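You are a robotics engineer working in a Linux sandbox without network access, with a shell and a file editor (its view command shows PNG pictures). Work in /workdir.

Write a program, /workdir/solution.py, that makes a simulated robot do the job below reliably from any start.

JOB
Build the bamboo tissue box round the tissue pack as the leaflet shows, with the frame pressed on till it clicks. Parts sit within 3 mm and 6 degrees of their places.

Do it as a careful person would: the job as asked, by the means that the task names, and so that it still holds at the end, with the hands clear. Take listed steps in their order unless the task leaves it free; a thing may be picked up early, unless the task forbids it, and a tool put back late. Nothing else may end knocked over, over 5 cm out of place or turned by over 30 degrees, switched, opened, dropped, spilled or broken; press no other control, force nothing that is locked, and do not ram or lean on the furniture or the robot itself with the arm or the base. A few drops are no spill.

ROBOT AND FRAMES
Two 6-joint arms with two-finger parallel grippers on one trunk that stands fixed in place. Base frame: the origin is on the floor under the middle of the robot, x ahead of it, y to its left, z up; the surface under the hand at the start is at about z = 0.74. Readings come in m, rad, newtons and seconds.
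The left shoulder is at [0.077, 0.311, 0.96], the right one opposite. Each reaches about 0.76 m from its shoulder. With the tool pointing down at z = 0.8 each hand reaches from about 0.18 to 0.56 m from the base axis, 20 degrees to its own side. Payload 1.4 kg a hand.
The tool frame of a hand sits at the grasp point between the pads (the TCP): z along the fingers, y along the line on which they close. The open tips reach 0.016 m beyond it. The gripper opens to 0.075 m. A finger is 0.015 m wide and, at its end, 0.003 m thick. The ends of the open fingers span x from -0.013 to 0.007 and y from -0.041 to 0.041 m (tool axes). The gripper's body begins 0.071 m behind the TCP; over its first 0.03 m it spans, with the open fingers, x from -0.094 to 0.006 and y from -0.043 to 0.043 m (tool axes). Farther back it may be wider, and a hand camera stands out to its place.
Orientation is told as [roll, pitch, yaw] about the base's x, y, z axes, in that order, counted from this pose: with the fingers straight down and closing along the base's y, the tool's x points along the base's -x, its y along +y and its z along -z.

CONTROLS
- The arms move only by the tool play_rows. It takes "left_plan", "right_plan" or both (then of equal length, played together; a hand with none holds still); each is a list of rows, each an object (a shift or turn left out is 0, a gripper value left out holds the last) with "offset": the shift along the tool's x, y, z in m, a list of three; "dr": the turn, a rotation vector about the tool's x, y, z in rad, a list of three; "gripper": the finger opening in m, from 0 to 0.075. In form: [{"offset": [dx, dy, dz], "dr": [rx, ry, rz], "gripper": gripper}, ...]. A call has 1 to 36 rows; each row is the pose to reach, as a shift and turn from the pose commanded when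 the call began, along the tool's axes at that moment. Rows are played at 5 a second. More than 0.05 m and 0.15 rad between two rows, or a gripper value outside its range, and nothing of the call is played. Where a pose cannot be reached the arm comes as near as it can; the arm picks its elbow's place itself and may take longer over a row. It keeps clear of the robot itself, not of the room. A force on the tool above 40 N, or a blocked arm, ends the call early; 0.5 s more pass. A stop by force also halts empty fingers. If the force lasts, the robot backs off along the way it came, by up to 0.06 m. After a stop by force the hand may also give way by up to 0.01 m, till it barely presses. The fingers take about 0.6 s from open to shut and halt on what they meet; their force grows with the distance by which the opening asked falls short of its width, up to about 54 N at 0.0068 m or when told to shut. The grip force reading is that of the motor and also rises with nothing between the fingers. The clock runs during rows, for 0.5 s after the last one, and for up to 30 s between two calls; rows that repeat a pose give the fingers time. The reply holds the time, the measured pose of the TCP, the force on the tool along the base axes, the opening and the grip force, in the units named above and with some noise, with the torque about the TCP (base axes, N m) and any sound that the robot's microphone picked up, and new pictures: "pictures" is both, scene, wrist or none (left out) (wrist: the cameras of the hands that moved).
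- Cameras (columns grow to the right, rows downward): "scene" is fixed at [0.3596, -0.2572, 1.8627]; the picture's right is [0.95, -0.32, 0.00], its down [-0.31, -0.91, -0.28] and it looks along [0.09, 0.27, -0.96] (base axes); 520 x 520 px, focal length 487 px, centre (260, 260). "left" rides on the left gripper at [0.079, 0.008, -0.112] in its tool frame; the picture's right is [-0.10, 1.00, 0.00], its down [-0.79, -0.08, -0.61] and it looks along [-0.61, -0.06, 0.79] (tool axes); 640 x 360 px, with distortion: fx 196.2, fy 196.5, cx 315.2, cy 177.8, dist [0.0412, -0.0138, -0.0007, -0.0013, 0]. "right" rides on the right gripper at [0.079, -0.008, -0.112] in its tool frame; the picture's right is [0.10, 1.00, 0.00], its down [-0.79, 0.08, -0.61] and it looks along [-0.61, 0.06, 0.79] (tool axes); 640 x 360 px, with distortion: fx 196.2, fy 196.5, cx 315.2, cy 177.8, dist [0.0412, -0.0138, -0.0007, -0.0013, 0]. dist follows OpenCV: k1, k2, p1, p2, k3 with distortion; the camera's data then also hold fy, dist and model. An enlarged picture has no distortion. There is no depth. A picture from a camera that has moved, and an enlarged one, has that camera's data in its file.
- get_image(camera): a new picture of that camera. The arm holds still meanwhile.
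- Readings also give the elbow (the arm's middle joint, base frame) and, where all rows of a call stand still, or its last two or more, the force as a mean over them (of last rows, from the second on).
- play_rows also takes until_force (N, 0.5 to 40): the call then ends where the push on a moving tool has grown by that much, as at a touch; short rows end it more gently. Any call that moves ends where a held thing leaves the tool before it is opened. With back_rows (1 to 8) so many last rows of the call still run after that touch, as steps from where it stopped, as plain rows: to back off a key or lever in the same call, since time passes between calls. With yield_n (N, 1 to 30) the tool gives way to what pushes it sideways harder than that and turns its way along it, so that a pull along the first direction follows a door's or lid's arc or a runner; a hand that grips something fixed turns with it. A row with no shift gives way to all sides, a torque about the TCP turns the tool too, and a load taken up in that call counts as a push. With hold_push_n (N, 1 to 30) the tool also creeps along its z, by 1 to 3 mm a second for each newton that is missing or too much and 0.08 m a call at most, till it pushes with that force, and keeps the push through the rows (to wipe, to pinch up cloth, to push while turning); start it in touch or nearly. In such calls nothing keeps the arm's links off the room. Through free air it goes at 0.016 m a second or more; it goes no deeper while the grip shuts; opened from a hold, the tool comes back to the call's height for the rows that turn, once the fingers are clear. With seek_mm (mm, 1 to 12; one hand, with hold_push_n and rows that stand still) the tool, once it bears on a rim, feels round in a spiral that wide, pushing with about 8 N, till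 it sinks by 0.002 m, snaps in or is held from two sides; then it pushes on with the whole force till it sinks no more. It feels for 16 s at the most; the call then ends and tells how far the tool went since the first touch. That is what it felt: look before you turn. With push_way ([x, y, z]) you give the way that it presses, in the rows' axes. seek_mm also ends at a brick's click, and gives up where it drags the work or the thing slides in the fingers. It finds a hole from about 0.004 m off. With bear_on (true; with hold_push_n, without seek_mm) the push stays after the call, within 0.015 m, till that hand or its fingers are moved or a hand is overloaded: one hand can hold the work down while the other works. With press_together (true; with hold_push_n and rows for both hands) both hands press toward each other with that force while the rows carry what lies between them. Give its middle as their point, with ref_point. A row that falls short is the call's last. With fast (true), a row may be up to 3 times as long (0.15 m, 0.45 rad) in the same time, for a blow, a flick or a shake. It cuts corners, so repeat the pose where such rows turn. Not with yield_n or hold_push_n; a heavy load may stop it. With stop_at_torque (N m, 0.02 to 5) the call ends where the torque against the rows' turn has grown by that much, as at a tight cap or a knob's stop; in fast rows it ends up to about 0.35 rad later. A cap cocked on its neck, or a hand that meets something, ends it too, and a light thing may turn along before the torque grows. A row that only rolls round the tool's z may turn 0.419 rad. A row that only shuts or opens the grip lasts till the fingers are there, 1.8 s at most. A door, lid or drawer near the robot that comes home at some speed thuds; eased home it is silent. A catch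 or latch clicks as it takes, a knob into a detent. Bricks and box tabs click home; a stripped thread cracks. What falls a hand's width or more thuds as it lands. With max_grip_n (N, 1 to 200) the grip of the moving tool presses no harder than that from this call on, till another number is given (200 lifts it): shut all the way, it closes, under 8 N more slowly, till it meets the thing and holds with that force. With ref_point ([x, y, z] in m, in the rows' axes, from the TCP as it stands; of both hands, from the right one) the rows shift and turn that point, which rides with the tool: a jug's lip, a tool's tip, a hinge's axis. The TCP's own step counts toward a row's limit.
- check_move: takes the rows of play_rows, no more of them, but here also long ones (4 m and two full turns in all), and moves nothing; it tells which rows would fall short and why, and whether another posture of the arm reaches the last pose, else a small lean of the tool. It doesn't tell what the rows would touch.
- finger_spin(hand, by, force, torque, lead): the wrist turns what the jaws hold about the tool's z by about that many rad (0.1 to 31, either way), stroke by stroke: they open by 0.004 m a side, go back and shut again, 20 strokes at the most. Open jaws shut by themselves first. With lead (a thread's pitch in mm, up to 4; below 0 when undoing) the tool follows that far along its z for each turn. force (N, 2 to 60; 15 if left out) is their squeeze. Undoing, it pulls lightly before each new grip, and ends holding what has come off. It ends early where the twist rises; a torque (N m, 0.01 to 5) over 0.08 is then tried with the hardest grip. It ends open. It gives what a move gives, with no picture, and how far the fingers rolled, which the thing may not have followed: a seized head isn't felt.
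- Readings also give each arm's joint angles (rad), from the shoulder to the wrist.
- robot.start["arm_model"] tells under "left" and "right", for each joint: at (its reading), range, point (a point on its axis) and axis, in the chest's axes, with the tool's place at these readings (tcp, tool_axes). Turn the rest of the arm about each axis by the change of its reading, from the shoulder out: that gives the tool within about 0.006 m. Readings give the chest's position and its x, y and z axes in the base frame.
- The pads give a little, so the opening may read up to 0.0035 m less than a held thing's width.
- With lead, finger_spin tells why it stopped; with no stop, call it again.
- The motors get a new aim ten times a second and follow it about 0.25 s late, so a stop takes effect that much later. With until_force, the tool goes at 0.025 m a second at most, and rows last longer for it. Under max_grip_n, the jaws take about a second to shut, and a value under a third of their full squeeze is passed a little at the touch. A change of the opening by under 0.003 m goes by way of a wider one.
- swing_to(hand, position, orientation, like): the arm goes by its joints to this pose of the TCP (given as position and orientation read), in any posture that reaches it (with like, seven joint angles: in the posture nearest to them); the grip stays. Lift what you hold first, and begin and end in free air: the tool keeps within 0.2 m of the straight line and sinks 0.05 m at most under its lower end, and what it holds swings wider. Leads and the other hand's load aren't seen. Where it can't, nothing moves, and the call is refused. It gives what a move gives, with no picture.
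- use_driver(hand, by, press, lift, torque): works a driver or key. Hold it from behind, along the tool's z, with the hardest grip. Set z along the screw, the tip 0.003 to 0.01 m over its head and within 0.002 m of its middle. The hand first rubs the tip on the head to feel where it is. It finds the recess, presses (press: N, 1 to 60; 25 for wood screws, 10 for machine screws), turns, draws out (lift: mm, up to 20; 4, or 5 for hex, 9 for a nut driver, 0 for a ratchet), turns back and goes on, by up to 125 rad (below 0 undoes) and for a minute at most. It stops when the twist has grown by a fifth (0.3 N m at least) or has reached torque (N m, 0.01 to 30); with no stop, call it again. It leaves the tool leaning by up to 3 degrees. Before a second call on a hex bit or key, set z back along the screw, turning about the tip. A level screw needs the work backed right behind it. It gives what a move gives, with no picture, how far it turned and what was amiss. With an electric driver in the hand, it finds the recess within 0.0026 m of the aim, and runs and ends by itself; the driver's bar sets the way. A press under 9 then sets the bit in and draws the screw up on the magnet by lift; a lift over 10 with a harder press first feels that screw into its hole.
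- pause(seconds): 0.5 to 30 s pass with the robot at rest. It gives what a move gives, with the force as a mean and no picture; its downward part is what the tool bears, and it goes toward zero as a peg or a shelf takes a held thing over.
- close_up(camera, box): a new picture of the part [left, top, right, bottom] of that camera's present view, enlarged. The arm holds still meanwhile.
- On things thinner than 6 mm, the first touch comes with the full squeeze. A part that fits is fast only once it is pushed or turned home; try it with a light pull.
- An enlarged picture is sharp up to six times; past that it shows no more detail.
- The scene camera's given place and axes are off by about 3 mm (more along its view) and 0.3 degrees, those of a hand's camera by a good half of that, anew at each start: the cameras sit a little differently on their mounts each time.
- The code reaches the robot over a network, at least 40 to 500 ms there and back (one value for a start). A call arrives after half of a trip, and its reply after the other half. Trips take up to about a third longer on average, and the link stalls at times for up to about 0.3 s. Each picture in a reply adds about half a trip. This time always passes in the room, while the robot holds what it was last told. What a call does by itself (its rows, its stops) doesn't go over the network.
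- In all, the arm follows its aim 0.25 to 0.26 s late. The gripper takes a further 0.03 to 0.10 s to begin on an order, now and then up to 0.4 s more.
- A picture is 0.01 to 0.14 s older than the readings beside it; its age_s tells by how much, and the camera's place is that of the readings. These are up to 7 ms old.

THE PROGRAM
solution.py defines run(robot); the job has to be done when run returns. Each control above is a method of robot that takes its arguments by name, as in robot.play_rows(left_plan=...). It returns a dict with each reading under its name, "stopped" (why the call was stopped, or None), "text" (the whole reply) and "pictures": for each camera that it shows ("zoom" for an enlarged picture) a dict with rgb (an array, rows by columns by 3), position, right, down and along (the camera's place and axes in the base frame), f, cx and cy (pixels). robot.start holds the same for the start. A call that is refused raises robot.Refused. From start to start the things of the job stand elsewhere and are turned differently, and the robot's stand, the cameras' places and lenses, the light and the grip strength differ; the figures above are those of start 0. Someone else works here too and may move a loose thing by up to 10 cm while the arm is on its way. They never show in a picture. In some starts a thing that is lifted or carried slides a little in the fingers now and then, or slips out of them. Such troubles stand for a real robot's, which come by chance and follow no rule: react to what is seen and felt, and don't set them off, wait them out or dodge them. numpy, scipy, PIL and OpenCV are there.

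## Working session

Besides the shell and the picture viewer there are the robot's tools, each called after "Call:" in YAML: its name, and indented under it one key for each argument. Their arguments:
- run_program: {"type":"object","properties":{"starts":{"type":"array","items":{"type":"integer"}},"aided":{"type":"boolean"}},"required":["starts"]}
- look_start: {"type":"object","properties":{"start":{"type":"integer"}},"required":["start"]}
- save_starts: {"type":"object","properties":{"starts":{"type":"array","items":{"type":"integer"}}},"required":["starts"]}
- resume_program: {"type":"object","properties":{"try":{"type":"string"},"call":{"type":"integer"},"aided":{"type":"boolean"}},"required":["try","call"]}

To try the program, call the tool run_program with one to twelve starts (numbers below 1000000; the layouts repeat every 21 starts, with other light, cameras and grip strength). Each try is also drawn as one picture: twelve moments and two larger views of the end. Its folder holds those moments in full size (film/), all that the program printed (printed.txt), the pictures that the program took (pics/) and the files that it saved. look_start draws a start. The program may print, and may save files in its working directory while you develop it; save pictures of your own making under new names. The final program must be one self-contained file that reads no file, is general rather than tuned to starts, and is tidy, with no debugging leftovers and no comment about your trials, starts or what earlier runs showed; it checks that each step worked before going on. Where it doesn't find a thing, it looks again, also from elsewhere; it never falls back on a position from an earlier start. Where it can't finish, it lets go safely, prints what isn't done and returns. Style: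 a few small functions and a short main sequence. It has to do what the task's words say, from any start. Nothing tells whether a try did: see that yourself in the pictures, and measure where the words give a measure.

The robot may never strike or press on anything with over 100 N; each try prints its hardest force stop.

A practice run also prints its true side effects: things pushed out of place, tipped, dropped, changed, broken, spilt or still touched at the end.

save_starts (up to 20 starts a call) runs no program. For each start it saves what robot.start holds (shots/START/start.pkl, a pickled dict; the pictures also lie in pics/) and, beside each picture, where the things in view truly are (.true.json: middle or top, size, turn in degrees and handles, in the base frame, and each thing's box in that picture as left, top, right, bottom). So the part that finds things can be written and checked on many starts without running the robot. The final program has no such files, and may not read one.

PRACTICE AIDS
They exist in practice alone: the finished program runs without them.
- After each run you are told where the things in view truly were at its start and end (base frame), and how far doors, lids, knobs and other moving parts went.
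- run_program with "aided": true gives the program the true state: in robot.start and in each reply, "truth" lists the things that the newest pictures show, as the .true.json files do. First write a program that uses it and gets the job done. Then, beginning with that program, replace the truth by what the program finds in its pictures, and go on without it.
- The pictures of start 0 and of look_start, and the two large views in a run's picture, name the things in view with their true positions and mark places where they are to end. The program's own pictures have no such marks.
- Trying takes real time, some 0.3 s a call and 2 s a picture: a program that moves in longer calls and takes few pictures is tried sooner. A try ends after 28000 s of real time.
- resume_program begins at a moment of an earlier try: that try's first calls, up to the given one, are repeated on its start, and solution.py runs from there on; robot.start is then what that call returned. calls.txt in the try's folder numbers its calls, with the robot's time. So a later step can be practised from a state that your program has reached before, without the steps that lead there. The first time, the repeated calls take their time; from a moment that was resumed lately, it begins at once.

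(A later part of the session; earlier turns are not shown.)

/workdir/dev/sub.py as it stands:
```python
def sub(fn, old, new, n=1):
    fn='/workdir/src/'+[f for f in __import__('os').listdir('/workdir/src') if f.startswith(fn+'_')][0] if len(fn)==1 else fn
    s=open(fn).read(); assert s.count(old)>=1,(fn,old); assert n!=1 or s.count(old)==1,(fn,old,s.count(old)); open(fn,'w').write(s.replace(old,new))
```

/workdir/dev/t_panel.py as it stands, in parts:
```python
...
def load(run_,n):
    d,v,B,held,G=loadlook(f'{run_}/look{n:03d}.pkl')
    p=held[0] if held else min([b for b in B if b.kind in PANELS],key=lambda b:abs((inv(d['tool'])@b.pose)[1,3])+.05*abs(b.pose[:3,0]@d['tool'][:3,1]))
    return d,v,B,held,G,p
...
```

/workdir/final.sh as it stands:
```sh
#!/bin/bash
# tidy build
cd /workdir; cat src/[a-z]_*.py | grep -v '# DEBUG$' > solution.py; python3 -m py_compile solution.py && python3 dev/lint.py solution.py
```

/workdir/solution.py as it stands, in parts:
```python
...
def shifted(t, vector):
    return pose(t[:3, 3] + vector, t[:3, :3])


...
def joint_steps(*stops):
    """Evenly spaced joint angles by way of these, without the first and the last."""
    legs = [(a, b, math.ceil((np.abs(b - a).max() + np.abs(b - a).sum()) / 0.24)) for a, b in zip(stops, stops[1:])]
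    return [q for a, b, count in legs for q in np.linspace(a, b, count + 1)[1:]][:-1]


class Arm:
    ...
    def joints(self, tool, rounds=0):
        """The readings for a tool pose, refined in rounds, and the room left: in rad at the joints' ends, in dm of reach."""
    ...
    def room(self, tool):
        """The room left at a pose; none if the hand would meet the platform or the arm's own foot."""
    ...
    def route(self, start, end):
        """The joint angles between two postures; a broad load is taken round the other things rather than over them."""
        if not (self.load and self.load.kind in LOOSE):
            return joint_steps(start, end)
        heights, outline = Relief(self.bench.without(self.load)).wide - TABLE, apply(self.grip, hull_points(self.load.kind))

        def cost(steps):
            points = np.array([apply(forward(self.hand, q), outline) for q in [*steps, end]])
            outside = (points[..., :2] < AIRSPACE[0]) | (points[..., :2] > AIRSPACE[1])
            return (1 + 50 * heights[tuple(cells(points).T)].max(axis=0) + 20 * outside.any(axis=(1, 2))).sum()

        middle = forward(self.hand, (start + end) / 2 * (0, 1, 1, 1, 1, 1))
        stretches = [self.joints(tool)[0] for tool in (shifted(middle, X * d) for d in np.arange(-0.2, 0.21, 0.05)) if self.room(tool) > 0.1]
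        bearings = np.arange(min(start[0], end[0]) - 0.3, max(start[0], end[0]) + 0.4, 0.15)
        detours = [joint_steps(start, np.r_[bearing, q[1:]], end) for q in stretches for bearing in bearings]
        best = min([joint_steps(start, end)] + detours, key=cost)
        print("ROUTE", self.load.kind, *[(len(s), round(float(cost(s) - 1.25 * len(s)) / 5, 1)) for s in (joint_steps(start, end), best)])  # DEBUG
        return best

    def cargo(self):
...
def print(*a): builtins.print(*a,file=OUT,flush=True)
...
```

Call:
run_program:
  starts: [421,407,416,409,419,414,401,402,403,405,410,412]
  aided: true

```text
start 421: the program ran to its end; ended at 1062 s after 632 calls; force stops 0; side effects: kit lid was dropped, not set down; kit frame was dropped, not set down; kit floor was dropped, not set down; picture: runs/049_start421/film.png
truly, at the start (base frame, m): floor board middle [0.604, -0.033, 0.751], turned 111.0 degrees; grooved post middle [0.478, 0.292, 0.794], turned -102.0 degrees; grooved post middle [0.466, 0.238, 0.794], turned -12.0 degrees; grooved post middle [0.455, 0.184, 0.794], turned -12.0 degrees; grooved post middle [0.443, 0.13, 0.794], turned 78.0 degrees; short panel middle [0.412, -0.225, 0.783], turned -88.0 degrees; short panel middle [0.454, -0.224, 0.783], turned -88.0 degrees; long panel middle [0.496, -0.222, 0.783], turned -88.0 degrees; long panel middle [0.538, -0.22, 0.783], turned -88.0 degrees; tissue pack middle [0.737, -0.093, 0.765], turned 89.0 degrees; press plate middle [0.749, 0.349, 0.745], turned -169.0 degrees; slotted lid middle [0.708, 0.226, 0.747], turned 93.0 degrees; box frame middle [0.583, -0.405, 0.746], turned -85.0 degrees; post stand middle [0.461, 0.211, 0.749], turned -102.0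 degrees; panel rack middle [0.475, -0.223, 0.75], turned -88.0 degrees
truly, at the end (base frame, m): floor board middle [0.303, 0.004, 0.751], turned -135.0 degrees; grooved post middle [0.224, -0.008, 0.792], turned 135.0 degrees; grooved post middle [0.314, 0.084, 0.792], turned 45.0 degrees; grooved post middle [0.383, 0.015, 0.792], turned -44.0 degrees; grooved post middle [0.294, -0.076, 0.792], turned -135.0 degrees; short panel middle [0.259, -0.042, 0.793], turned 136.0 degrees; short panel middle [0.349, 0.049, 0.793], turned 136.0 degrees; long panel middle [0.339, -0.031, 0.793], turned 46.0 degrees; long panel middle [0.269, 0.038, 0.793], turned 45.0 degrees; tissue pack middle [0.304, 0.003, 0.781], turned 46.0 degrees; press plate middle [0.302, 0.003, 0.811], turned -134.0 degrees; slotted lid middle [0.303, 0.003, 0.844], turned -134.0 degrees; box frame middle [0.303, 0.004, 0.837], turned 46.0 degrees

start 407: the program ran to its end; ended at 1163 s after 648 calls; force stops 0; side effects: kit frame was dropped, not set down; kit floor was dropped, not set down; kit lid was dropped, not set down; kit pack was dropped, not set down; picture: runs/049_start407/film.png
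truly, at the start (base frame, m): floor board middle [0.734, 0.1, 0.751], turned 27.0 degrees; grooved post middle [0.496, 0.303, 0.794], turned -97.0 degrees; grooved post middle [0.49, 0.248, 0.794], turned -7.0 degrees; grooved post middle [0.483, 0.193, 0.794], turned -7.0 degrees; grooved post middle [0.476, 0.139, 0.794], turned 83.0 degrees; short panel middle [0.492, -0.158, 0.783], turned -110.0 degrees; short panel middle [0.531, -0.172, 0.783], turned -110.0 degrees; long panel middle [0.571, -0.187, 0.783], turned -110.0 degrees; long panel middle [0.61, -0.201, 0.783], turned -110.0 degrees; tissue pack middle [0.576, 0.363, 0.765], turned -95.0 degrees; press plate middle [0.374, -0.01, 0.745], turned 161.0 degrees; slotted lid middle [0.751, -0.166, 0.747], turned -26.0 degrees; box frame middle [0.449, -0.389, 0.746], turned -109.0 degrees; post stand middle [0.486, 0.221, 0.749], turned -97.0 degrees; panel rack middle [0.551, -0.179, 0.75], turned -110.0 degrees
truly, at the end (base frame, m): floor board middle [0.302, -0.004, 0.751], turned 45.0 degrees; grooved post middle [0.292, -0.084, 0.792], turned -135.0 degrees; short panel middle [0.257, -0.05, 0.793], turned 135.0 degrees; short panel middle [0.348, 0.041, 0.793], turned 135.0 degrees; long panel middle [0.337, -0.039, 0.793], turned -135.0 degrees; long panel middle [0.267, 0.03, 0.793], turned -135.0 degrees; tissue pack middle [0.302, -0.005, 0.781], turned -135.0 degrees; press plate middle [0.301, -0.005, 0.811], turned -135.0 degrees; slotted lid middle [0.302, -0.004, 0.844], turned 45.0 degrees; box frame middle [0.302, -0.004, 0.837], turned -135.0 degrees

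start 416: the program ran to its end; ended at 1010 s after 563 calls; force stops 0; side effects: kit pack was dropped, not set down; kit lid was dropped, not set down; kit floor was dropped, not set down; kit frame was dropped, not set down; picture: runs/049_start416/film.png
truly, at the start (base frame, m): floor board middle [0.619, -0.023, 0.751], turned 118.0 degrees; grooved post middle [0.457, 0.354, 0.794], turned -110.0 degrees; grooved post middle [0.439, 0.302, 0.794], turned -20.0 degrees; grooved post middle [0.42, 0.25, 0.794], turned -20.0 degrees; grooved post middle [0.402, 0.198, 0.794], turned 70.0 degrees; short panel middle [0.451, -0.218, 0.783], turned -94.0 degrees; short panel middle [0.492, -0.221, 0.783], turned -94.0 degrees; long panel middle [0.534, -0.224, 0.783], turned -94.0 degrees; long panel middle [0.576, -0.228, 0.783], turned -94.0 degrees; tissue pack middle [0.565, 0.184, 0.765], turned 135.0 degrees; press plate middle [0.678, 0.44, 0.745], turned -180.0 degrees; slotted lid middle [0.71, 0.16, 0.747], turned 93.0 degrees; box frame middle [0.477, -0.422, 0.746], turned 19.0 degrees; post stand middle [0.429, 0.276, 0.749], turned -110.0 degrees; panel rack middle [0.513, -0.223, 0.75], turned -94.0 degrees
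truly, at the end (base frame, m): floor board middle [0.302, 0.006, 0.751], turned -135.0 degrees; grooved post middle [0.222, -0.004, 0.792], turned 135.0 degrees; grooved post middle [0.382, 0.016, 0.792], turned -45.0 degrees; grooved post middle [0.291, -0.074, 0.792], turned -135.0 degrees; short panel middle [0.257, -0.039, 0.793], turned 135.0 degrees; short panel middle [0.348, 0.051, 0.793], turned 135.0 degrees; long panel middle [0.337, -0.029, 0.793], turned 44.0 degrees; long panel middle [0.268, 0.041, 0.793], turned 45.0 degrees; tissue pack middle [0.301, 0.005, 0.781], turned -135.0 degrees; press plate middle [0.301, 0.006, 0.811], turned 45.0 degrees; slotted lid middle [0.301, 0.006, 0.844], turned -135.0 degrees; box frame middle [0.302, 0.006, 0.837], turned 45.0 degrees

start 409: the program ran to its end; ended at 671 s after 416 calls; force stops 0; side effects: none; picture: runs/049_start409/film.png
truly, at the start (base frame, m): floor board middle [0.36, 0.062, 0.751], turned -177.0 degrees; grooved post middle [0.37, 0.327, 0.794], turned -65.0 degrees; grooved post middle [0.393, 0.277, 0.794], turned 25.0 degrees; grooved post middle [0.416, 0.227, 0.794], turned 25.0 degrees; grooved post middle [0.439, 0.177, 0.794], turned 115.0 degrees; short panel middle [0.452, -0.095, 0.783], turned -90.0 degrees; short panel middle [0.494, -0.095, 0.783], turned -90.0 degrees; long panel middle [0.536, -0.095, 0.783], turned -90.0 degrees; long panel middle [0.578, -0.095, 0.783], turned -90.0 degrees; tissue pack middle [0.6, 0.29, 0.765], turned -84.0 degrees; press plate middle [0.643, 0.446, 0.745], turned 46.0 degrees; slotted lid middle [0.552, 0.065, 0.747], turned -105.0 degrees; box frame middle [0.486, -0.279, 0.746], turned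 83.0 degrees; post stand middle [0.405, 0.252, 0.749], turned -65.0 degrees; panel rack middle [0.515, -0.095, 0.75], turned -90.0 degrees
truly, at the end (base frame, m): floor board middle [0.3, 0.003, 0.751], turned -135.0 degrees; grooved post middle [0.37, 0.327, 0.794], turned -65.0 degrees; grooved post middle [0.393, 0.277, 0.794], turned 25.0 degrees; grooved post middle [0.416, 0.227, 0.794], turned 25.0 degrees; grooved post middle [0.439, 0.177, 0.794], turned 115.0 degrees; short panel middle [0.452, -0.095, 0.783], turned -90.0 degrees; short panel middle [0.494, -0.095, 0.783], turned -90.0 degrees; long panel middle [0.536, -0.095, 0.783], turned -90.0 degrees; long panel middle [0.578, -0.095, 0.783], turned -90.0 degrees; tissue pack middle [0.219, 0.131, 0.769], turned 36.0 degrees; press plate middle [0.643, 0.446, 0.745], turned 46.0 degrees; slotted lid middle [0.552, 0.065, 0.747], turned -105.0 degrees; box frame middle [0.486, -0.279, 0.746], turned 83.0 degrees

start 419: the program ran to its end; ended at 1054 s after 586 calls; force stops 0; side effects: kit frame was dropped, not set down; kit floor was dropped, not set down; kit lid was dropped, not set down; kit pack was dropped, not set down; picture: runs/049_start419/film.png
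truly, at the start (base frame, m): floor board middle [0.555, 0.115, 0.751], turned 175.0 degrees; grooved post middle [0.414, 0.321, 0.794], turned -97.0 degrees; grooved post middle [0.407, 0.266, 0.794], turned -7.0 degrees; grooved post middle [0.4, 0.212, 0.794], turned -7.0 degrees; grooved post middle [0.393, 0.157, 0.794], turned 83.0 degrees; short panel middle [0.464, -0.118, 0.783], turned -95.0 degrees; short panel middle [0.506, -0.122, 0.783], turned -95.0 degrees; long panel middle [0.548, -0.125, 0.783], turned -95.0 degrees; long panel middle [0.59, -0.129, 0.783], turned -95.0 degrees; tissue pack middle [0.694, -0.008, 0.765], turned -1.0 degrees; press plate middle [0.591, 0.352, 0.745], turned -179.0 degrees; slotted lid middle [0.761, 0.178, 0.747], turned -89.0 degrees; box frame middle [0.477, -0.349, 0.746], turned 21.0 degrees; panel rack middle [0.527, -0.124, 0.75], turned -95.0 degrees; post stand middle [0.403, 0.239, 0.749], turned -97.0 degrees
truly, at the end (base frame, m): floor board middle [0.308, -0.001, 0.751], turned -135.0 degrees; grooved post middle [0.227, -0.012, 0.792], turned 136.0 degrees; grooved post middle [0.318, 0.079, 0.792], turned 45.0 degrees; grooved post middle [0.387, 0.01, 0.792], turned -46.0 degrees; grooved post middle [0.297, -0.081, 0.792], turned -134.0 degrees; short panel middle [0.262, -0.046, 0.793], turned 136.0 degrees; short panel middle [0.352, 0.045, 0.793], turned 135.0 degrees; long panel middle [0.342, -0.035, 0.793], turned -135.0 degrees; long panel middle [0.272, 0.034, 0.793], turned -135.0 degrees; tissue pack middle [0.309, -0.001, 0.781], turned 45.0 degrees; press plate middle [0.307, 0.0, 0.811], turned -135.0 degrees; slotted lid middle [0.308, -0.001, 0.844], turned -135.0 degrees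; box frame middle [0.308, -0.001, 0.837], turned 45.0 degrees

start 414: the program ran to its end; ended at 1155 s after 611 calls; force stops 0; side effects: none; picture: runs/049_start414/film.png
truly, at the start (base frame, m): floor board middle [0.478, -0.103, 0.751], turned -151.0 degrees; grooved post middle [0.52, 0.195, 0.794], turned -78.0 degrees; grooved post middle [0.532, 0.141, 0.794], turned 12.0 degrees; grooved post middle [0.544, 0.087, 0.794], turned 12.0 degrees; grooved post middle [0.556, 0.034, 0.794], turned 102.0 degrees; short panel middle [0.394, -0.307, 0.783], turned -79.0 degrees; short panel middle [0.436, -0.298, 0.783], turned -79.0 degrees; long panel middle [0.477, -0.29, 0.783], turned -79.0 degrees; long panel middle [0.518, -0.282, 0.783], turned -79.0 degrees; tissue pack middle [0.678, -0.037, 0.765], turned 49.0 degrees; press plate middle [0.278, 0.019, 0.745], turned -54.0 degrees; slotted lid middle [0.752, 0.171, 0.747], turned -106.0 degrees; box frame middle [0.43, -0.457, 0.746], turned 177.0 degrees; panel rack middle [0.456, -0.294, 0.75], turned -79.0 degrees
truly, at the end (base frame, m): floor board middle [0.302, -0.003, 0.751], turned -135.0 degrees; grooved post middle [0.291, -0.083, 0.792], turned -135.0 degrees; grooved post middle [0.382, 0.007, 0.792], turned -45.0 degrees; grooved post middle [0.313, 0.076, 0.792], turned 47.0 degrees; grooved post middle [0.222, -0.014, 0.792], turned 134.0 degrees; short panel middle [0.257, -0.049, 0.793], turned 135.0 degrees; short panel middle [0.348, 0.042, 0.793], turned 135.0 degrees; long panel middle [0.337, -0.039, 0.793], turned 45.0 degrees; long panel middle [0.268, 0.031, 0.793], turned 45.0 degrees; tissue pack middle [0.302, -0.004, 0.781],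 turned 45.0 degrees; press plate middle [0.303, -0.003, 0.811], turned 45.0 degrees; slotted lid middle [0.301, -0.003, 0.844], turned -135.0 degrees; box frame middle [0.302, -0.003, 0.837], turned -135.0 degrees

start 401: the program ran to its end; ended at 1031 s after 530 calls; force stops 0; side effects: none; picture: runs/049_start401/film.png
truly, at the start (base frame, m): floor board middle [0.474, -0.057, 0.751], turned 163.0 degrees; grooved post middle [0.599, 0.261, 0.794], turned -126.0 degrees; grooved post middle [0.567, 0.217, 0.794], turned -36.0 degrees; grooved post middle [0.534, 0.172, 0.794], turned -36.0 degrees; grooved post middle [0.502, 0.127, 0.794], turned 54.0 degrees; short panel middle [0.401, -0.255, 0.783], turned -76.0 degrees; short panel middle [0.441, -0.245, 0.783], turned -76.0 degrees; long panel middle [0.482, -0.235, 0.783], turned -76.0 degrees; long panel middle [0.523, -0.225, 0.783], turned -76.0 degrees; tissue pack middle [0.678, -0.143, 0.765], turned 47.0 degrees; press plate middle [0.711, 0.251, 0.745], turned 101.0 degrees; slotted lid middle [0.759, 0.066, 0.747], turned -88.0 degrees; box frame middle [0.575, -0.442, 0.746], turned -40.0 degrees; panel rack middle [0.462, -0.24, 0.75], turned -76.0 degrees; post stand middle [0.55, 0.194, 0.749], turned -126.0 degrees
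truly, at the end (base frame, m): floor board middle [0.304, 0.002, 0.751], turned -135.0 degrees; grooved post middle [0.224, -0.008, 0.792], turned 133.0 degrees; grooved post middle [0.315, 0.082, 0.792], turned 45.0 degrees; grooved post middle [0.385, 0.013, 0.792], turned -45.0 degrees; grooved post middle [0.294, -0.078, 0.792], turned -138.0 degrees; short panel middle [0.259, -0.043, 0.793], turned 135.0 degrees; short panel middle [0.349, 0.048, 0.793], turned 135.0 degrees; long panel middle [0.339, -0.033, 0.793], turned 45.0 degrees; long panel middle [0.27, 0.037, 0.793], turned 45.0 degrees; tissue pack middle [0.304, 0.002, 0.781], turned 45.0 degrees; press plate middle [0.305, 0.004, 0.811], turned -135.0 degrees; slotted lid middle [0.662, 0.046, 0.747], turned -93.0 degrees; box frame middle [0.304, 0.002, 0.837], turned 45.0 degrees

start 402: the program ran to its end; ended at 606 s after 387 calls; force stops 0; side effects: none; picture: runs/049_start402/film.png
truly, at the start (base frame, m): floor board middle [0.401, 0.035, 0.751], turned 2.0 degrees; grooved post middle [0.443, 0.337, 0.794], turned -124.0 degrees; grooved post middle [0.413, 0.291, 0.794], turned -34.0 degrees; grooved post middle [0.382, 0.245, 0.794], turned -34.0 degrees; grooved post middle [0.352, 0.199, 0.794], turned 56.0 degrees; short panel middle [0.476, -0.187, 0.783], turned -98.0 degrees; short panel middle [0.517, -0.193, 0.783], turned -98.0 degrees; long panel middle [0.559, -0.199, 0.783], turned -98.0 degrees; long panel middle [0.6, -0.205, 0.783], turned -98.0 degrees; tissue pack middle [0.615, 0.457, 0.765], turned 98.0 degrees; press plate middle [0.586, 0.324, 0.745], turned 4.0 degrees; slotted lid middle [0.694, 0.028, 0.747], turned -40.0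 degrees; box frame middle [0.527, -0.429, 0.746], turned 5.0 degrees; post stand middle [0.397, 0.268, 0.749], turned -124.0 degrees; panel rack middle [0.538, -0.196, 0.75], turned -98.0 degrees
truly, at the end (base frame, m): floor board middle [0.296, 0.004, 0.751], turned 45.0 degrees; grooved post middle [0.443, 0.337, 0.794], turned -124.0 degrees; grooved post middle [0.413, 0.291, 0.794], turned -34.0 degrees; grooved post middle [0.382, 0.245, 0.794], turned -34.0 degrees; grooved post middle [0.351, 0.199, 0.794], turned 57.0 degrees; short panel middle [0.476, -0.187, 0.783], turned -98.0 degrees; short panel middle [0.517, -0.193, 0.783], turned -98.0 degrees; long panel middle [0.559, -0.199, 0.783], turned -98.0 degrees; long panel middle [0.6, -0.205, 0.783], turned -98.0 degrees; tissue pack middle [0.304, 0.007, 0.788], turned 46.0 degrees; press plate middle [0.586, 0.324, 0.745], turned 4.0 degrees; slotted lid middle [0.694, 0.028, 0.747], turned -40.0 degrees; box frame middle [0.527, -0.429, 0.746], turned 5.0 degrees

start 403: the program ran to its end; ended at 1067 s after 601 calls; force stops 0; side effects: kit frame was dropped, not set down; kit pack was dropped, not set down; kit floor was dropped, not set down; picture: runs/049_start403/film.png
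truly, at the start (base frame, m): floor board middle [0.432, 0.122, 0.751], turned -53.0 degrees; grooved post middle [0.524, 0.434, 0.794], turned -84.0 degrees; grooved post middle [0.53, 0.38, 0.794], turned 6.0 degrees; grooved post middle [0.536, 0.325, 0.794], turned 6.0 degrees; grooved post middle [0.542, 0.27, 0.794], turned 96.0 degrees; short panel middle [0.558, -0.085, 0.783], turned -115.0 degrees; short panel middle [0.596, -0.103, 0.783], turned -115.0 degrees; long panel middle [0.634, -0.121, 0.783], turned -115.0 degrees; long panel middle [0.672, -0.139, 0.783], turned -115.0 degrees; tissue pack middle [0.394, 0.316, 0.765], turned -4.0 degrees; press plate middle [0.71, 0.482, 0.745], turned 139.0 degrees; slotted lid middle [0.631, 0.074, 0.747], turned -107.0 degrees; box frame middle [0.504, -0.316, 0.746], turned -98.0 degrees; panel rack middle [0.615, -0.112, 0.75], turned -115.0 degrees; post stand middle [0.533, 0.352, 0.749], turned -84.0 degrees
truly, at the end (base frame, m): floor board middle [0.304, 0.008, 0.751], turned 45.0 degrees; grooved post middle [0.294, -0.072, 0.792], turned -135.0 degrees; grooved post middle [0.384, 0.019, 0.792], turned -45.0 degrees; short panel middle [0.259, -0.037, 0.793], turned -45.0 degrees; short panel middle [0.349, 0.054, 0.793], turned -45.0 degrees; long panel middle [0.339, -0.026, 0.793], turned -135.0 degrees; long panel middle [0.27, 0.043, 0.793], turned -135.0 degrees; tissue pack middle [0.304, 0.007, 0.781], turned 45.0 degrees; press plate middle [0.304, 0.008, 0.811], turned -135.0 degrees; slotted lid middle [0.304, 0.009, 0.844], turned -135.0 degrees; box frame middle [0.304, 0.008, 0.837], turned -135.0 degrees

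start 405: the program ran to its end; ended at 911 s after 487 calls; force stops 0; side effects: kit frame was dropped, not set down; kit pack was dropped, not set down; kit lid was dropped, not set down; picture: runs/049_start405/film.png
truly, at the start (base frame, m): floor board middle [0.368, -0.034, 0.751], turned -152.0 degrees; grooved post middle [0.444, 0.27, 0.794], turned -103.0 degrees; grooved post middle [0.431, 0.217, 0.794], turned -13.0 degrees; grooved post middle [0.419, 0.163, 0.794], turned -13.0 degrees; grooved post middle [0.406, 0.11, 0.794], turned 77.0 degrees; short panel middle [0.412, -0.275, 0.783], turned -76.0 degrees; short panel middle [0.453, -0.265, 0.783], turned -76.0 degrees; long panel middle [0.493, -0.255, 0.783], turned -76.0 degrees; long panel middle [0.534, -0.245, 0.783], turned -76.0 degrees; tissue pack middle [0.645, 0.097, 0.765], turned 43.0 degrees; press plate middle [0.604, 0.245, 0.745], turned -12.0 degrees; slotted lid middle [0.623, -0.041, 0.747], turned -22.0 degrees; box frame middle [0.423, -0.499, 0.746], turned -74.0 degrees; panel rack middle [0.473, -0.26, 0.75], turned -76.0 degrees; post stand middle [0.425, 0.19, 0.749], turned -103.0 degrees
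truly, at the end (base frame, m): floor board middle [0.307, -0.001, 0.751], turned -135.0 degrees; grooved post middle [0.227, -0.012, 0.792], turned 135.0 degrees; grooved post middle [0.317, 0.078, 0.792], turned 46.0 degrees; grooved post middle [0.387, 0.009, 0.792], turned -45.0 degrees; grooved post middle [0.296, -0.081, 0.792], turned -136.0 degrees; short panel middle [0.262, -0.047, 0.793], turned 135.0 degrees; short panel middle [0.353, 0.044, 0.793], turned 135.0 degrees; long panel middle [0.342, -0.036, 0.793], turned 45.0 degrees; long panel middle [0.273, 0.033, 0.793], turned 45.0 degrees; tissue pack middle [0.306, -0.003, 0.781], turned 45.0 degrees; press plate middle [0.306, -0.002, 0.811], turned 45.0 degrees; slotted lid middle [0.307, -0.002, 0.844], turned 45.0 degrees; box frame middle [0.307, -0.001, 0.837], turned 45.0 degrees

start 410: the program ran to its end; ended at 974 s after 583 calls; force stops 0; side effects: kit lid was dropped, not set down; kit floor was dropped, not set down; kit frame was dropped, not set down; picture: runs/049_start410/film.png
truly, at the start (base frame, m): floor board middle [0.372, 0.042, 0.751], turned 107.0 degrees; grooved post middle [0.398, 0.44, 0.794], turned -95.0 degrees; grooved post middle [0.393, 0.385, 0.794], turned -5.0 degrees; grooved post middle [0.388, 0.33, 0.794], turned -5.0 degrees; grooved post middle [0.383, 0.275, 0.794], turned 85.0 degrees; short panel middle [0.501, -0.084, 0.783], turned -85.0 degrees; short panel middle [0.543, -0.08, 0.783], turned -85.0 degrees; long panel middle [0.585, -0.076, 0.783], turned -85.0 degrees; long panel middle [0.626, -0.072, 0.783], turned -85.0 degrees; tissue pack middle [0.527, 0.404, 0.765], turned -11.0 degrees; press plate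 middle [0.686, 0.436, 0.745], turned 125.0 degrees; slotted lid middle [0.557, 0.188, 0.747], turned -13.0 degrees; box frame middle [0.607, -0.268, 0.746], turned -162.0 degrees; post stand middle [0.391, 0.358, 0.749], turned -95.0 degrees
truly, at the end (base frame, m): floor board middle [0.306, 0.007, 0.751], turned -135.0 degrees; grooved post middle [0.227, -0.003, 0.792], turned 134.0 degrees; grooved post middle [0.387, 0.017, 0.792], turned -45.0 degrees; grooved post middle [0.296, -0.073, 0.792], turned -136.0 degrees; short panel middle [0.262, -0.038, 0.793], turned -45.0 degrees; short panel middle [0.353, 0.051, 0.793], turned -45.0 degrees; long panel middle [0.341, -0.028, 0.793], turned 45.0 degrees; long panel middle [0.273, 0.041, 0.793], turned 45.0 degrees; tissue pack middle [0.307, 0.006, 0.781], turned 44.0 degrees; press plate middle [0.308, 0.007, 0.811], turned -135.0 degrees; slotted lid middle [0.307, 0.007, 0.844], turned 45.0 degrees; box frame middle [0.306, 0.007, 0.837], turned -135.0 degrees

start 412: the program ran to its end; ended at 1134 s after 568 calls; force stops 0; side effects: none; picture: runs/049_start412/film.png
truly, at the start (base frame, m): floor board middle [0.468, -0.092, 0.751], turned 14.0 degrees; grooved post middle [0.456, 0.193, 0.794], turned -58.0 degrees; grooved post middle [0.485, 0.146, 0.794], turned 32.0 degrees; grooved post middle [0.514, 0.099, 0.794], turned 32.0 degrees; grooved post middle [0.542, 0.052, 0.794], turned 122.0 degrees; short panel middle [0.435, -0.258, 0.783], turned -87.0 degrees; short panel middle [0.477, -0.255, 0.783], turned -87.0 degrees; long panel middle [0.519, -0.253, 0.783], turned -87.0 degrees; long panel middle [0.561, -0.251, 0.783], turned -87.0 degrees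; tissue pack middle [0.383, 0.368, 0.765], turned 2.0 degrees; press plate middle [0.724, 0.08, 0.745], turned -92.0 degrees; slotted lid middle [0.71, 0.363, 0.747], turned -59.0 degrees; box frame middle [0.57, -0.418, 0.746], turned -15.0 degrees; panel rack middle [0.498, -0.254, 0.75], turned -87.0 degrees; post stand middle [0.499, 0.123, 0.749], turned -58.0 degrees
truly, at the end (base frame, m): floor board middle [0.296, 0.001, 0.751], turned 45.0 degrees; grooved post middle [0.286, -0.079, 0.792], turned -136.0 degrees; grooved post middle [0.376, 0.012, 0.792], turned -44.0 degrees; grooved post middle [0.306, 0.081, 0.792], turned 46.0 degrees; grooved post middle [0.216, -0.01, 0.792], turned 135.0 degrees; short panel middle [0.251, -0.044, 0.793], turned 135.0 degrees; short panel middle [0.341, 0.046, 0.793], turned 135.0 degrees; long panel middle [0.331, -0.033, 0.793], turned 45.0 degrees; long panel middle [0.262, 0.036, 0.793], turned 45.0 degrees; tissue pack middle [0.296, 0.002, 0.781], turned 45.0 degrees; press plate middle [0.295, 0.002, 0.811], turned 46.0 degrees; slotted lid middle [0.296, 0.001, 0.844], turned 45.0 degrees; box frame middle [0.296, 0.001, 0.837], turned 45.0 degrees
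```

```bash
cd /workdir && ./final.sh; for d in runs/049_*; do echo "== $d snap=$(grep -c 'heard.*snap' $d/out.txt)"; grep -h "^DROP\|^FALL\|^TROUBLE\|^Stopped\|^Not\|Trace" $d/out.txt | grep -v "was dropped" | cut -c1-90 | tr -s ' ' | uniq | head -16| tr '\n' ';'; echo; done
```

```text
2176 lines; longest 141 ; prints 2
== runs/049_start401 snap=0
DROP board 18 25;FALL 1 board True true [323. 0. 751.] tilt 0 err [-12. -1. 0.];DROP pack 7 34;FALL 2 pack True true [ 629. -211. 765.] tilt 0 err [-4. -4. 0.];DROP frame 27 31;FALL 3 frame True true [ 384. -124. 757.] tilt 170 err [ -5. -8. -11.];TROUBLE the frame has been moved;FALL 4 frame True true [ 384. -124. 757.] tilt 170 err [-5. -3. 0.];TROUBLE the frame does not click;Stopped, as the frame does not click. Not done: press the frame home, fit the lid.;
== runs/049_start402 snap=0
DROP board 4 25;FALL 1 board True true [403. 35. 751.] tilt 0 err [1. 0. 0.];DROP pack 15 48;FALL 2 pack True true [416. 158. 774.] tilt 21 err [ 6. -1. -9.];TROUBLE the pack has been moved;FALL 3 pack True true [416. 158. 774.] tilt 21 err [ 5. -1. 1.];TROUBLE the pack slipped out;FALL 4 pack False true [304. 7. 788.] tilt 83 err [-3. -7. -1.];TROUBLE the pack has been moved;FALL 5 pack False true [304. 7. 788.] tilt 83 err [ 4. 2. -25.];TROUBLE the pack has been moved;FALL 6 pack False true [304. 7. 788.] tilt 83 err [ -6. 0. -37.];TROUBLE no hand can get at the pack;FALL 7 pack False true [304. 7. 788.] tilt 83 err [ -6. 0. -37.];TROUBLE no hand can get at the pack;Stopped, as no hand can get at the pack. Not done: fit the pack, fit post 1 of 4, fit post;
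== runs/049_start403 snap=1
DROP board 17 33;FALL 1 board True true [353. 55. 751.] tilt 0 err [ -9. -13. 0.];DROP pack 10 28;FALL 2 pack True true [367. 242. 765.] tilt 0 err [-1. -8. 0.];DROP plate 24 44;FALL 3 plate True true [421. 495. 745.] tilt 0 err [-3. -8. 0.];TROUBLE the plate slipped out;FALL 4 plate True true [402. 188. 745.] tilt 0 err [-3. -7. 0.];DROP frame 8 27;FALL 5 frame True true [ 497. -304. 746.] tilt 0 err [-4. -5. 0.];DROP lid 3 34;FALL 6 lid True true [629. 75. 747.] tilt 0 err [-1. -9. 0.];
== runs/049_start405 snap=1
DROP board 9 19;FALL 1 board True true [341. -21. 751.] tilt 0 err [-11. 5. 0.];DROP pack 19 23;FALL 2 pack True true [502. 112. 765.] tilt 0 err [-4. 6. 0.];DROP plate 36 39;FALL 3 plate True true [305. -5. 811.] tilt 0 err [-4. 6. 0.];DROP frame 4 26;FALL 4 frame True true [ 421. -501. 746.] tilt 0 err [-2. 2. 0.];DROP lid 21 37;FALL 5 lid True true [481. -86. 747.] tilt 0 err [-9. 0. 0.];
== runs/049_start407 snap=1
DROP plate 8 22;FALL 1 plate True true [387. -69. 745.] tilt 0 err [ 1. -5. 0.];TROUBLE the board is not where it was;TROUBLE pulled astray;DROP board 20 44;FALL 2 board True true [295. 337. 751.] tilt 0 err [-1. 3. 0.];DROP pack 32 40;FALL 3 pack True true [387. 85. 774.] tilt 9 err [-1. 5. -9.];TROUBLE pulled astray;DROP frame 22 33;FALL 4 frame True true [ 474. -256. 765.] tilt 12 err [1. 4. 1.];DROP lid 29 35;FALL 5 lid True true [ 424. -400. 747.] tilt 0 err [-5. 0. 0.];
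== runs/049_start409 snap=0
DROP board 5 20;FALL 1 board True true [359. 62. 751.] tilt 0 err [ 1. -1. 0.];DROP pack 37 45;FALL 2 pack False true [217. 134. 769.] tilt 90 err [ 85. -143. 12.];TROUBLE the pack is not where it was;FALL 3 pack False true [217. 134. 769.] tilt 90 err [ 85. -143. 12.];TROUBLE the pack is not where it was;FALL 4 pack False true [217. 134. 769.] tilt 90 err [ 85. -143. 12.];TROUBLE the fingers did not close on the pack;FALL 5 pack False true [217. 134. 769.] tilt 90 err [ 13. 8. -11.];TROUBLE the fingers did not close on the pack;FALL 6 pack False true [218. 133. 769.] tilt 90 err [ 11. 9. -11.];TROUBLE the fingers did not close on the pack;FALL 7 pack False true [219. 131. 769.] tilt 90 err [ 12. 9. -11.];TROUBLE the pack has been moved;Stopped, as the pack has been moved. Not done: fit the pack, fit post 1 of 4, fit post 2 o;
== runs/049_start410 snap=1
TROUBLE the board is not where it was;DROP board 19 29;FALL 1 board True true [300. 29. 751.] tilt 0 err [-7. -9. 0.];DROP pack 6 38;FALL 2 pack True true [523. 400. 765.] tilt 0 err [-8. -5. 0.];DROP plate 32 48;FALL 3 plate True true [435. 176. 745.] tilt 0 err [-7. -6. 0.];DROP frame 9 28;FALL 4 frame True true [ 562. -275. 746.] tilt 0 err [-5. -7. 0.];DROP lid 9 35;FALL 5 lid True true [534. 224. 747.] tilt 0 err [-6. -8. 0.];
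== runs/049_start412 snap=1
DROP board 8 20;FALL 1 board True true [407. -54. 751.] tilt 0 err [ 4. -1. 0.];DROP pack 3 28;FALL 2 pack True true [382. 368. 765.] tilt 0 err [5. 0. 0.];DROP plate 15 49;FALL 3 plate True true [523. 265. 745.] tilt 0 err [2. 4. 0.];TROUBLE the plate has been moved;FALL 4 plate True true [523. 265. 745.] tilt 0 err [ 6. 0. -3.];TROUBLE the plate is not where it was;DROP frame 7 30;FALL 5 frame True true [ 543. -414. 746.] tilt 0 err [ 2. -3. 0.];DROP lid 14 33;FALL 6 lid True true [603. 361. 747.] tilt 0 err [3. 1. 0.];
== runs/049_start414 snap=1
DROP plate 28 30;FALL 1 plate True true [424. 195. 745.] tilt 0 err [-3. 5. 0.];TROUBLE the board is not where it was;FALL 2 plate True true [424. 195. 745.] tilt 0 err [-3. 5. -1.];DROP board 19 22;FALL 3 board True true [303. -3. 751.] tilt 0 err [-3. 3. 0.];FALL 4 plate True true [424. 195. 745.] tilt 0 err [-3. 6. -3.];DROP pack 12 23;FALL 5 plate True true [424. 195. 745.] tilt 0 err [-2. 7. -4.];FALL 6 pack True true [388. -79. 765.] tilt 0 err [-2. 3. 0.];DROP frame 10 31;FALL 7 frame True true [ 453. -357. 766.] tilt 0 err [0. 3. 0.];DROP lid 32 39;FALL 8 lid True true [428. 331. 747.] tilt 0 err [-5. 5. 0.];
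== runs/049_start416 snap=1
DROP board 28 43;FALL 1 board True true [537. 456. 751.] tilt 0 err [-7. -1. 0.];DROP pack 15 39;FALL 2 pack True true [471. 140. 765.] tilt 0 err [-3. -6. 0.];TROUBLE the pack slipped out;FALL 3 pack True true [460. 120. 765.] tilt 0 err [-4. -6. 0.];DROP plate 18 35;FALL 4 plate True true [561. 272. 745.] tilt 0 err [-4. -5. 0.];DROP frame 14 20;FALL 5 frame True true [398. -82. 746.] tilt 0 err [-3. -5. 0.];DROP lid 16 29;FALL 6 lid True true [596. 163. 747.] tilt 0 err [-6. -7. 0.];
== runs/049_start419 snap=1
DROP board 18 32;FALL 1 board True true [419. 39. 751.] tilt 0 err [-6. 3. 0.];TROUBLE the pack is not where it was;DROP pack 15 28;FALL 2 pack True true [ 380. -116. 765.] tilt 0 err [-7. 1. 0.];DROP plate 30 35;FALL 3 plate True true [335. 15. 811.] tilt 0 err [-6. 1. 0.];DROP frame 8 23;FALL 4 frame True true [ 467. -392. 746.] tilt 0 err [-5. 4. 0.];DROP lid 20 34;FALL 5 lid True true [546. 356. 747.] tilt 0 err [-7. 2. 0.];
== runs/049_start421 snap=1
DROP board 40 44;FALL 1 board True true [410. 397. 751.] tilt 0 err [-2. -1. 0.];TROUBLE the board slipped out;FALL 2 board True true [297. 244. 751.] tilt 0 err [-2. -6. 0.];DROP pack 27 29;FALL 3 pack True true [281. 17. 786.] tilt 9 err [-4. -1. 1.];DROP plate 26 38;FALL 4 plate True true [512. 411. 745.] tilt 0 err [-8. 1. 0.];TROUBLE the plate does not sit in its place;FALL 5 plate True true [306. 1. 811.] tilt 0 err [-3. -2. 0.];TROUBLE the plate has been moved;FALL 6 plate True true [306. 1. 811.] tilt 0 err [-3. -2. -3.];TROUBLE the frame is not where it was;DROP frame 8 32;FALL 7 frame True true [ 464. -448. 746.] tilt 0 err [-9. -9. 0.];DROP lid 32 38;
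```

```bash
cd /workdir && grep -n "" runs/049_start401/out.txt | sed -n '/FALL 4/,$p' | cut -c1-230 | grep -v "^[0-9]*:still" | head -130
```

```text
519:FALL 4 frame True true [ 384. -124.  757.] tilt 170 err [-5. -3.  0.]
520:SURVEY missing [] []
521:===== frame
522:PLAN frame ('right', 0.0, array([ -0. , -49.5,  17.1]), 0.0) None
523:    #462 t882.8 play_ r n26  [0.4098, -0.1607, 0.8991] F [-3.6, -1.8, -0.5] gap 0.0362 0.1 
524:  look095 r tool [-0.2 -0.1 -0.3  0.3 -0.2  0.1] | frame 0.94/261 [ 0.6 -0.4 -1.2  0.6 -0.1 -0.1]
525:    #465 t887.2 play_ r n8  [0.4114, -0.1594, 0.8089] F [-0.9, 0.3, 1.1] gap 0.0362 0.1 
526:  look096 r tool [ 0.1  0.2  0.5 -0.   0.1  0.1] | frame 0.95/270 [-0.2  0.   0.7 -0.   0.2  0. ]
527:    #468 t890.2 play_ r n2  [0.4114, -0.159, 0.8034] F [-0.2, 0.0, 0.2] gap 0.0362 0.1 
528:    #469 t892.3 play_ r n7 {'until_force': 12} [0.4119, -0.1587, 0.7793] F [0.2, 0.3, 1.2] gap 0.0362 0.1 
529:   at [ 0.2  0.4  1.1 -0.1 -0.1  0. ] frame 0.0 0
530:    #470 t893.4 play_ r n1 {'max_grip_n': 200} [0.412, -0.1587, 0.7794] F [-0.4, 0.1, 1.2] gap 0.0202 58.5 
531:    #471 t895.1 play_ r n5  [0.4115, -0.1593, 0.7984] F [-0.1, 0.0, -1.8] gap 0.0202 58.6 
532:   wide frame 0.89 0.89 -1.0 [ 0.2  0.3 -0.7  0.   0.5 -0.1]
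533:  look097 r tool [-0.  -0.1 -0.9  0.  -0.1  0. ] | frame 0.89/220 [-0.4  0.2  0.4 -0.1  0.5  0. ] || inhand true [-4.3 50.8 11.7] est [ 0.6 49.8 11.8] tilt 170
534:ROUTE frame (4, 5.2) (5, 4.6)
535:    #474 t900.5 play_ r n13  [0.3418, -0.0281, 0.8872] F [0.8, 0.0, -0.5] gap 0.0202 58.9 
536:   wide board 0.78 0.79 0.4 [ 0.1  0.3 -0.1 -0.3 -0.1 -0.3]
537:   wide frame 0.89 0.89 -0.3 [ 0.3  0.3 -0.9  0.2  0.5 -0.1]
538:  look098 r tool [ 0.2  0.1  0.1 -0.2 -0.1 -0.1] | board 0.97/58 [ 0.4 -0.2  0.  -0.  -0.   0.2] | frame 0.89/188 [-0.5  0.   0.6 -0.3  0.4  0.1] || inhand true [-3.3 49.5 12.4] est [ 0.7 49.8 11.7] tilt 179
539:    #477 t904.8 play_ r n6  [0.3417, -0.0274, 0.8659] F [1.7, 0.6, -0.5] gap 0.0202 59.2 
540:   wide board 0.8 0.8 -0.2 [-0.   0.1 -0.5 -0.1 -0.2  0. ]
541:   wide frame 0.91 0.91 -1.1 [ 0.3  0.2 -0.9  0.2  0.5 -0.1]
542:  look099 r tool [ 0.5  0.4 -0.4 -0.2  0.1  0.1] | board 0.96/54 [ 0.1  0.1  0.  -0.  -0.   0.1] | frame 0.91/176 [-0.4  0.   0.6 -0.3  0.4  0.1] || inhand true [-3.8 49.3 11.2] est [ 0.7 49.8 11.7] tilt 179
543:    #480 t908.2 play_ r n1  [0.3411, -0.0279, 0.8626] F [0.3, -0.2, -0.8] gap 0.0202 59.1 
544:   tried [-0.3 -0.1  0.1] grip [ 0.7  0.3  0.6 -0.1  0.5 -0.1]
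545:    #481 t909.4 play_ r n2  [0.3414, -0.0268, 0.8566] F [-0.4, -0.4, -1.1] gap 0.0202 58.9 
546:   down 3 top 3.6 off [0. 0. 0.] [ 0.6  0.3  3.3 -0.2  0.1  0.1] [-0.4 -0.4 -1.1]
547:    #482 t910.5 play_ r n2 {'until_force': 15} [0.3403, -0.0267, 0.8525] F [1.4, 0.3, 2.6] gap 0.0202 59.2 
548:   down -2 top -0.0 off [0. 0. 0.] [-0.2  1.2 -0.5  0.1  0.3  0.1] [1.4 0.3 2.6]
549:    #483 t911.6 play_ r n1  [0.3403, -0.0274, 0.8517] F [0.7, 0.9, 0.1] gap 0.0363 0.0 
550:    #484 t913.2 play_ r n4  [0.3404, -0.028, 0.8805] F [0.8, 0.8, -2.1] gap 0.0363 0.0 
551:  look100 r tool [ 0.5  0.8 -0.7 -0.2 -0.  -0.1] | board 0.97/62 [ 0.6  0.1  0.  -0.  -0.   0.1] | frame 0.94/217 [ 0.6  0.8 -0.6 -0.3  0.2  0.1]
552:SEATED frame True [ 0.4  0.5 -0.6 -0.1  0.3  0. ]
553:PRESS (0, 0.0495, 0.012)
554:    #487 t921.7 play_ r n29  [0.006, -0.5736, 0.9799] F [-0.6, -1.3, 1.1] gap 0.0363 0.1 
555:    #488 t929.9 play_ l n35  [0.269, 0.0354, 0.8889] F [-0.1, -0.3, 0.6] gap 0.0001 44.9 
556:   wide board 0.8 0.8 0.1 [-0.2 -1.1 -0.5  0.   0.3 -0.1]
557:  look101 l tool [ 0.5  0.3 -0.5 -0.2  0.2 -0. ] | board 0.80/87 [-0.9  0.3 -0.  -0.  -0.   0.1]
558:    #491 t933.6 play_ l n2  [0.2683, 0.0351, 0.8889] F [-0.3, 1.0, 0.0] gap 0.0001 45.2 
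559:  look102 l tool [ 0.4  0.5 -0.5 -0.1  0.   0.1] | frame 0.95/220 [ 0.4 -1.3 -0.   0.   0.  -0.1]
560:    #494 t937.6 play_ l n7  [0.2678, 0.034, 0.8645] F [-1.2, 0.0, 1.1] gap 0.0001 45.5 
561:    #495 t940.8 play_ l n12  [0.2689, 0.0363, 0.856] F [-4.4, -1.5, 25.3] gap 0.0001 45.4 
562:    #496 t941.9 play_ l n2  [0.2696, 0.0353, 0.879] F [-1.3, 1.0, -0.9] gap 0.0001 45.4 
563:PRESS (0, -0.0495, 0.012)
564:    #497 t949.5 play_ l n34  [0.0136, 0.5833, 0.9729] F [-0.5, 0.4, -0.1] gap 0.0001 45.6 
565:    #498 t956.9 play_ r n32  [0.3376, -0.0319, 0.8922] F [-1.4, -0.8, -0.7] gap 0.0 43.3 
566:  look103 r tool [-1.4 -0.9  1.   0.3 -0.3  0.1] | board 0.46/31 [ 0.7 -0.7  0.   0.   0.  -0.1]
567:    #501 t960.1 play_ r n2  [0.3396, -0.0312, 0.8915] F [-1.8, -1.4, 0.3] gap 0.0 43.1 
568:  look104 r tool [-0.2  0.  -0.3 -0.   0.1  0. ] | frame 0.96/196 [-0.7  1.2  0.  -0.  -0.   0. ]
569:    #504 t964.2 play_ r n7  [0.3394, -0.0293, 0.8662] F [0.2, -0.2, 1.1] gap 0.0 43.2 
570:    #505 t967.4 play_ r n12  [0.3384, -0.0283, 0.8575] F [2.1, -3.9, 23.8] gap 0.0 43.9 
571:    #506 t968.5 play_ r n2  [0.3392, -0.0292, 0.8795] F [0.3, -0.7, -1.2] gap 0.0 43.5 
572:PRESS (0.0645, 0, 0.012)
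573:    #507 t975.6 play_ r n32  [0.0076, -0.5723, 0.9788] F [-0.5, -1.3, 0.9] gap 0.0 43.5 
574:    #508 t982.6 play_ l n31  [0.3478, 0.0474, 0.8916] F [-0.4, -0.1, -0.2] gap 0.0001 45.1 
575:  look105 l tool [-0.4 -0.9  0.7  0.3 -0.1 -0.1] | board 0.38/10 [ 0.4  0.3  0.  -0.  -0.   0. ]
576:    #511 t985.7 play_ l n2  [0.348, 0.0483, 0.8911] F [0.3, -1.0, 0.9] gap 0.0001 45.5 
577:  look106 l tool [-0.1 -0.2  0.3  0.1 -0.1 -0. ] | frame 0.93/166 [-0.1  0.  -0.  -0.  -0.   0.1]
578:    #514 t989.7 play_ l n7  [0.3491, 0.0487, 0.8649] F [-0.1, 0.1, 0.5] gap 0.0001 45.5 
579:    #515 t992.8 play_ l n12  [0.3476, 0.0477, 0.8566] F [0.9, 3.5, 24.2] gap 0.0001 45.3 
580:    #516 t994.1 play_ l n2  [0.3489, 0.0486, 0.8791] F [-0.2, 0.5, -1.9] gap 0.0001 44.6 
581:PRESS (-0.0645, 0, 0.012)
582:    #517 t1001.0 play_ l n31  [0.0134, 0.5848, 0.9722] F [-0.4, -2.0, -1.5] gap 0.0001 45.1 
583:    #518 t1008.8 play_ r n35  [0.2607, -0.0356, 0.8956] F [1.2, 0.5, 0.5] gap 0.0 43.6 
584:  look107 r tool [ 0.6 -0.2 -0.2  0.1  0.1  0. ] | board 0.90/79 [-0.3  0.4 -0.   0.   0.  -0. ]
585:    #521 t1011.9 play_ r n2  [0.261, -0.0353, 0.8959] F [-1.0, -1.1, -0.2] gap 0.0 43.7 
586:  look108 r tool [ 0.5 -0.2 -0.3  0.1  0.1 -0. ] | frame 0.88/245 [-0.  -0.1 -0.  -0.  -0.   0. ]
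587:    #524 t1016.0 play_ r n7  [0.2606, -0.0328, 0.8706] F [-1.0, -4.1, 0.6] gap 0.0 43.2 
588:    #525 t1019.2 play_ r n12  [0.2603, -0.0357, 0.8612] F [-4.4, 0.5, 26.6] gap 0.0 43.4 
589:    #526 t1020.3 play_ r n2  [0.2623, -0.035, 0.8855] F [-0.6, 0.7, -0.8] gap 0.0 43.9 
590:TROUBLE the frame does not click
591:    #527 t1028.1 play_ r n35  [0.0059, -0.5725, 0.9776] F [1.0, 0.9, 0.1] gap 0.0 43.2 
592:TRUTH board[304   2 751]y-1350t0 post[224  -8 792]y1330t0 post[315  82 792]y450t0 post[385  13 792]y-450t0 post[294 -78 792]y-1380t0 short panel[259 -43 793]y1350t0 short panel[349  48 793]y1350t0 long panel[339 -33 793]y450t0
597:SURVEY missing [] []
598:TROUBLE the frame does not click
599:TRUTH board[304   2 751]y-1350t0 post[224  -8 792]y1330t0 post[315  82 792]y450t0 post[385  13 792]y-450t0 post[294 -78 792]y-1380t0 short panel[259 -43 793]y1350t0 short panel[349  48 793]y1350t0 long panel[339 -33 793]y450t0
604:SURVEY missing [] []
605:TROUBLE the frame does not click
606:TRUTH board[304   2 751]y-1350t0 post[224  -8 792]y1330t0 post[315  82 792]y450t0 post[385  13 792]y-450t0 post[294 -78 792]y-1380t0 short panel[259 -43 793]y1350t0 short panel[349  48 793]y1350t0 long panel[339 -33 793]y450t0
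611:SURVEY missing [] []
612:TROUBLE the frame does not click
613:Stopped, as the frame does not click. Not done: press the frame home, fit the lid.
614:real 769 cpu 106
```

```bash
cd /workdir && cat > /tmp/ed.py <<'EOF'
exec(open('dev/sub.py').read())
sub('e', '''        stretches = [self.joints(tool)[0] for tool in (shifted(middle, X * d) for d in np.arange(-0.2, 0.21, 0.05)) if self.room(tool) > 0.1]
''', '''        tools = [shifted(middle, X * outward) for outward in np.arange(-0.2, 0.21, 0.05)]
        stretches = [self.joints(tool)[0] for tool in tools if self.room(tool) > 0.1]
''')
sub('e', '''        best = min([joint_steps(start, end)] + detours, key=cost)
        print("ROUTE", self.load.kind, *[(len(s), round(float(cost(s) - 1.25 * len(s)) / 5, 1)) for s in (joint_steps(start, end), best)])  # DEBUG
        return best
''', '''        return min([joint_steps(start, end)] + detours, key=cost)
''')
EOF
python3 /tmp/ed.py && ./final.sh && diff solution.py dev/solution_048.py; grep -c "DEBUG\|DROP\|pickle\|open(" solution.py
```

```text
2176 lines; longest 140 ; prints 2
1008d1007
< AIRSPACE = np.array([(0.17, -0.6), (0.82, 0.6)])
1033,1038d1031
< def joint_steps(*stops):
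<     """Evenly spaced joint angles by way of these, without the first and the last."""
<     legs = [(a, b, math.ceil((np.abs(b - a).max() + np.abs(b - a).sum()) / 0.24)) for a, b in zip(stops, stops[1:])]
<     return [q for a, b, count in legs for q in np.linspace(a, b, count + 1)[1:]][:-1]
< 
< 
1138,1155d1130
<     def route(self, start, end):
<         """The joint angles between two postures; a broad load is taken round the other things rather than over them."""
<         if not (self.load and self.load.kind in LOOSE):
<             return joint_steps(start, end)
<         heights, outline = Relief(self.bench.without(self.load)).wide - TABLE, apply(self.grip, hull_points(self.load.kind))
< 
<         def cost(steps):
<             points = np.array([apply(forward(self.hand, q), outline) for q in [*steps, end]])
<             outside = (points[..., :2] < AIRSPACE[0]) | (points[..., :2] > AIRSPACE[1])
<             return (1 + 50 * heights[tuple(cells(points).T)].max(axis=0) + 20 * outside.any(axis=(1, 2))).sum()
< 
<         middle = forward(self.hand, (start + end) / 2 * (0, 1, 1, 1, 1, 1))
<         tools = [shifted(middle, X * outward) for outward in np.arange(-0.2, 0.21, 0.05)]
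<         stretches = [self.joints(tool)[0] for tool in tools if self.room(tool) > 0.1]
<         bearings = np.arange(min(start[0], end[0]) - 0.3, max(start[0], end[0]) + 0.4, 0.15)
<         detours = [joint_steps(start, np.r_[bearing, q[1:]], end) for q in stretches for bearing in bearings]
<         return min([joint_steps(start, end)] + detours, key=cost)
< 
1246c1221,1222
<         across = [nudged(self.model(q)[0], self.residue) for q in self.route(start, end)]
---
>         count = math.ceil((np.abs(end - start).max() + np.abs(end - start).sum()) / 0.24)
>         across = [nudged(self.model(q)[0], self.residue) for q in np.linspace(start, end, count + 1)[1:-1]]
0
```

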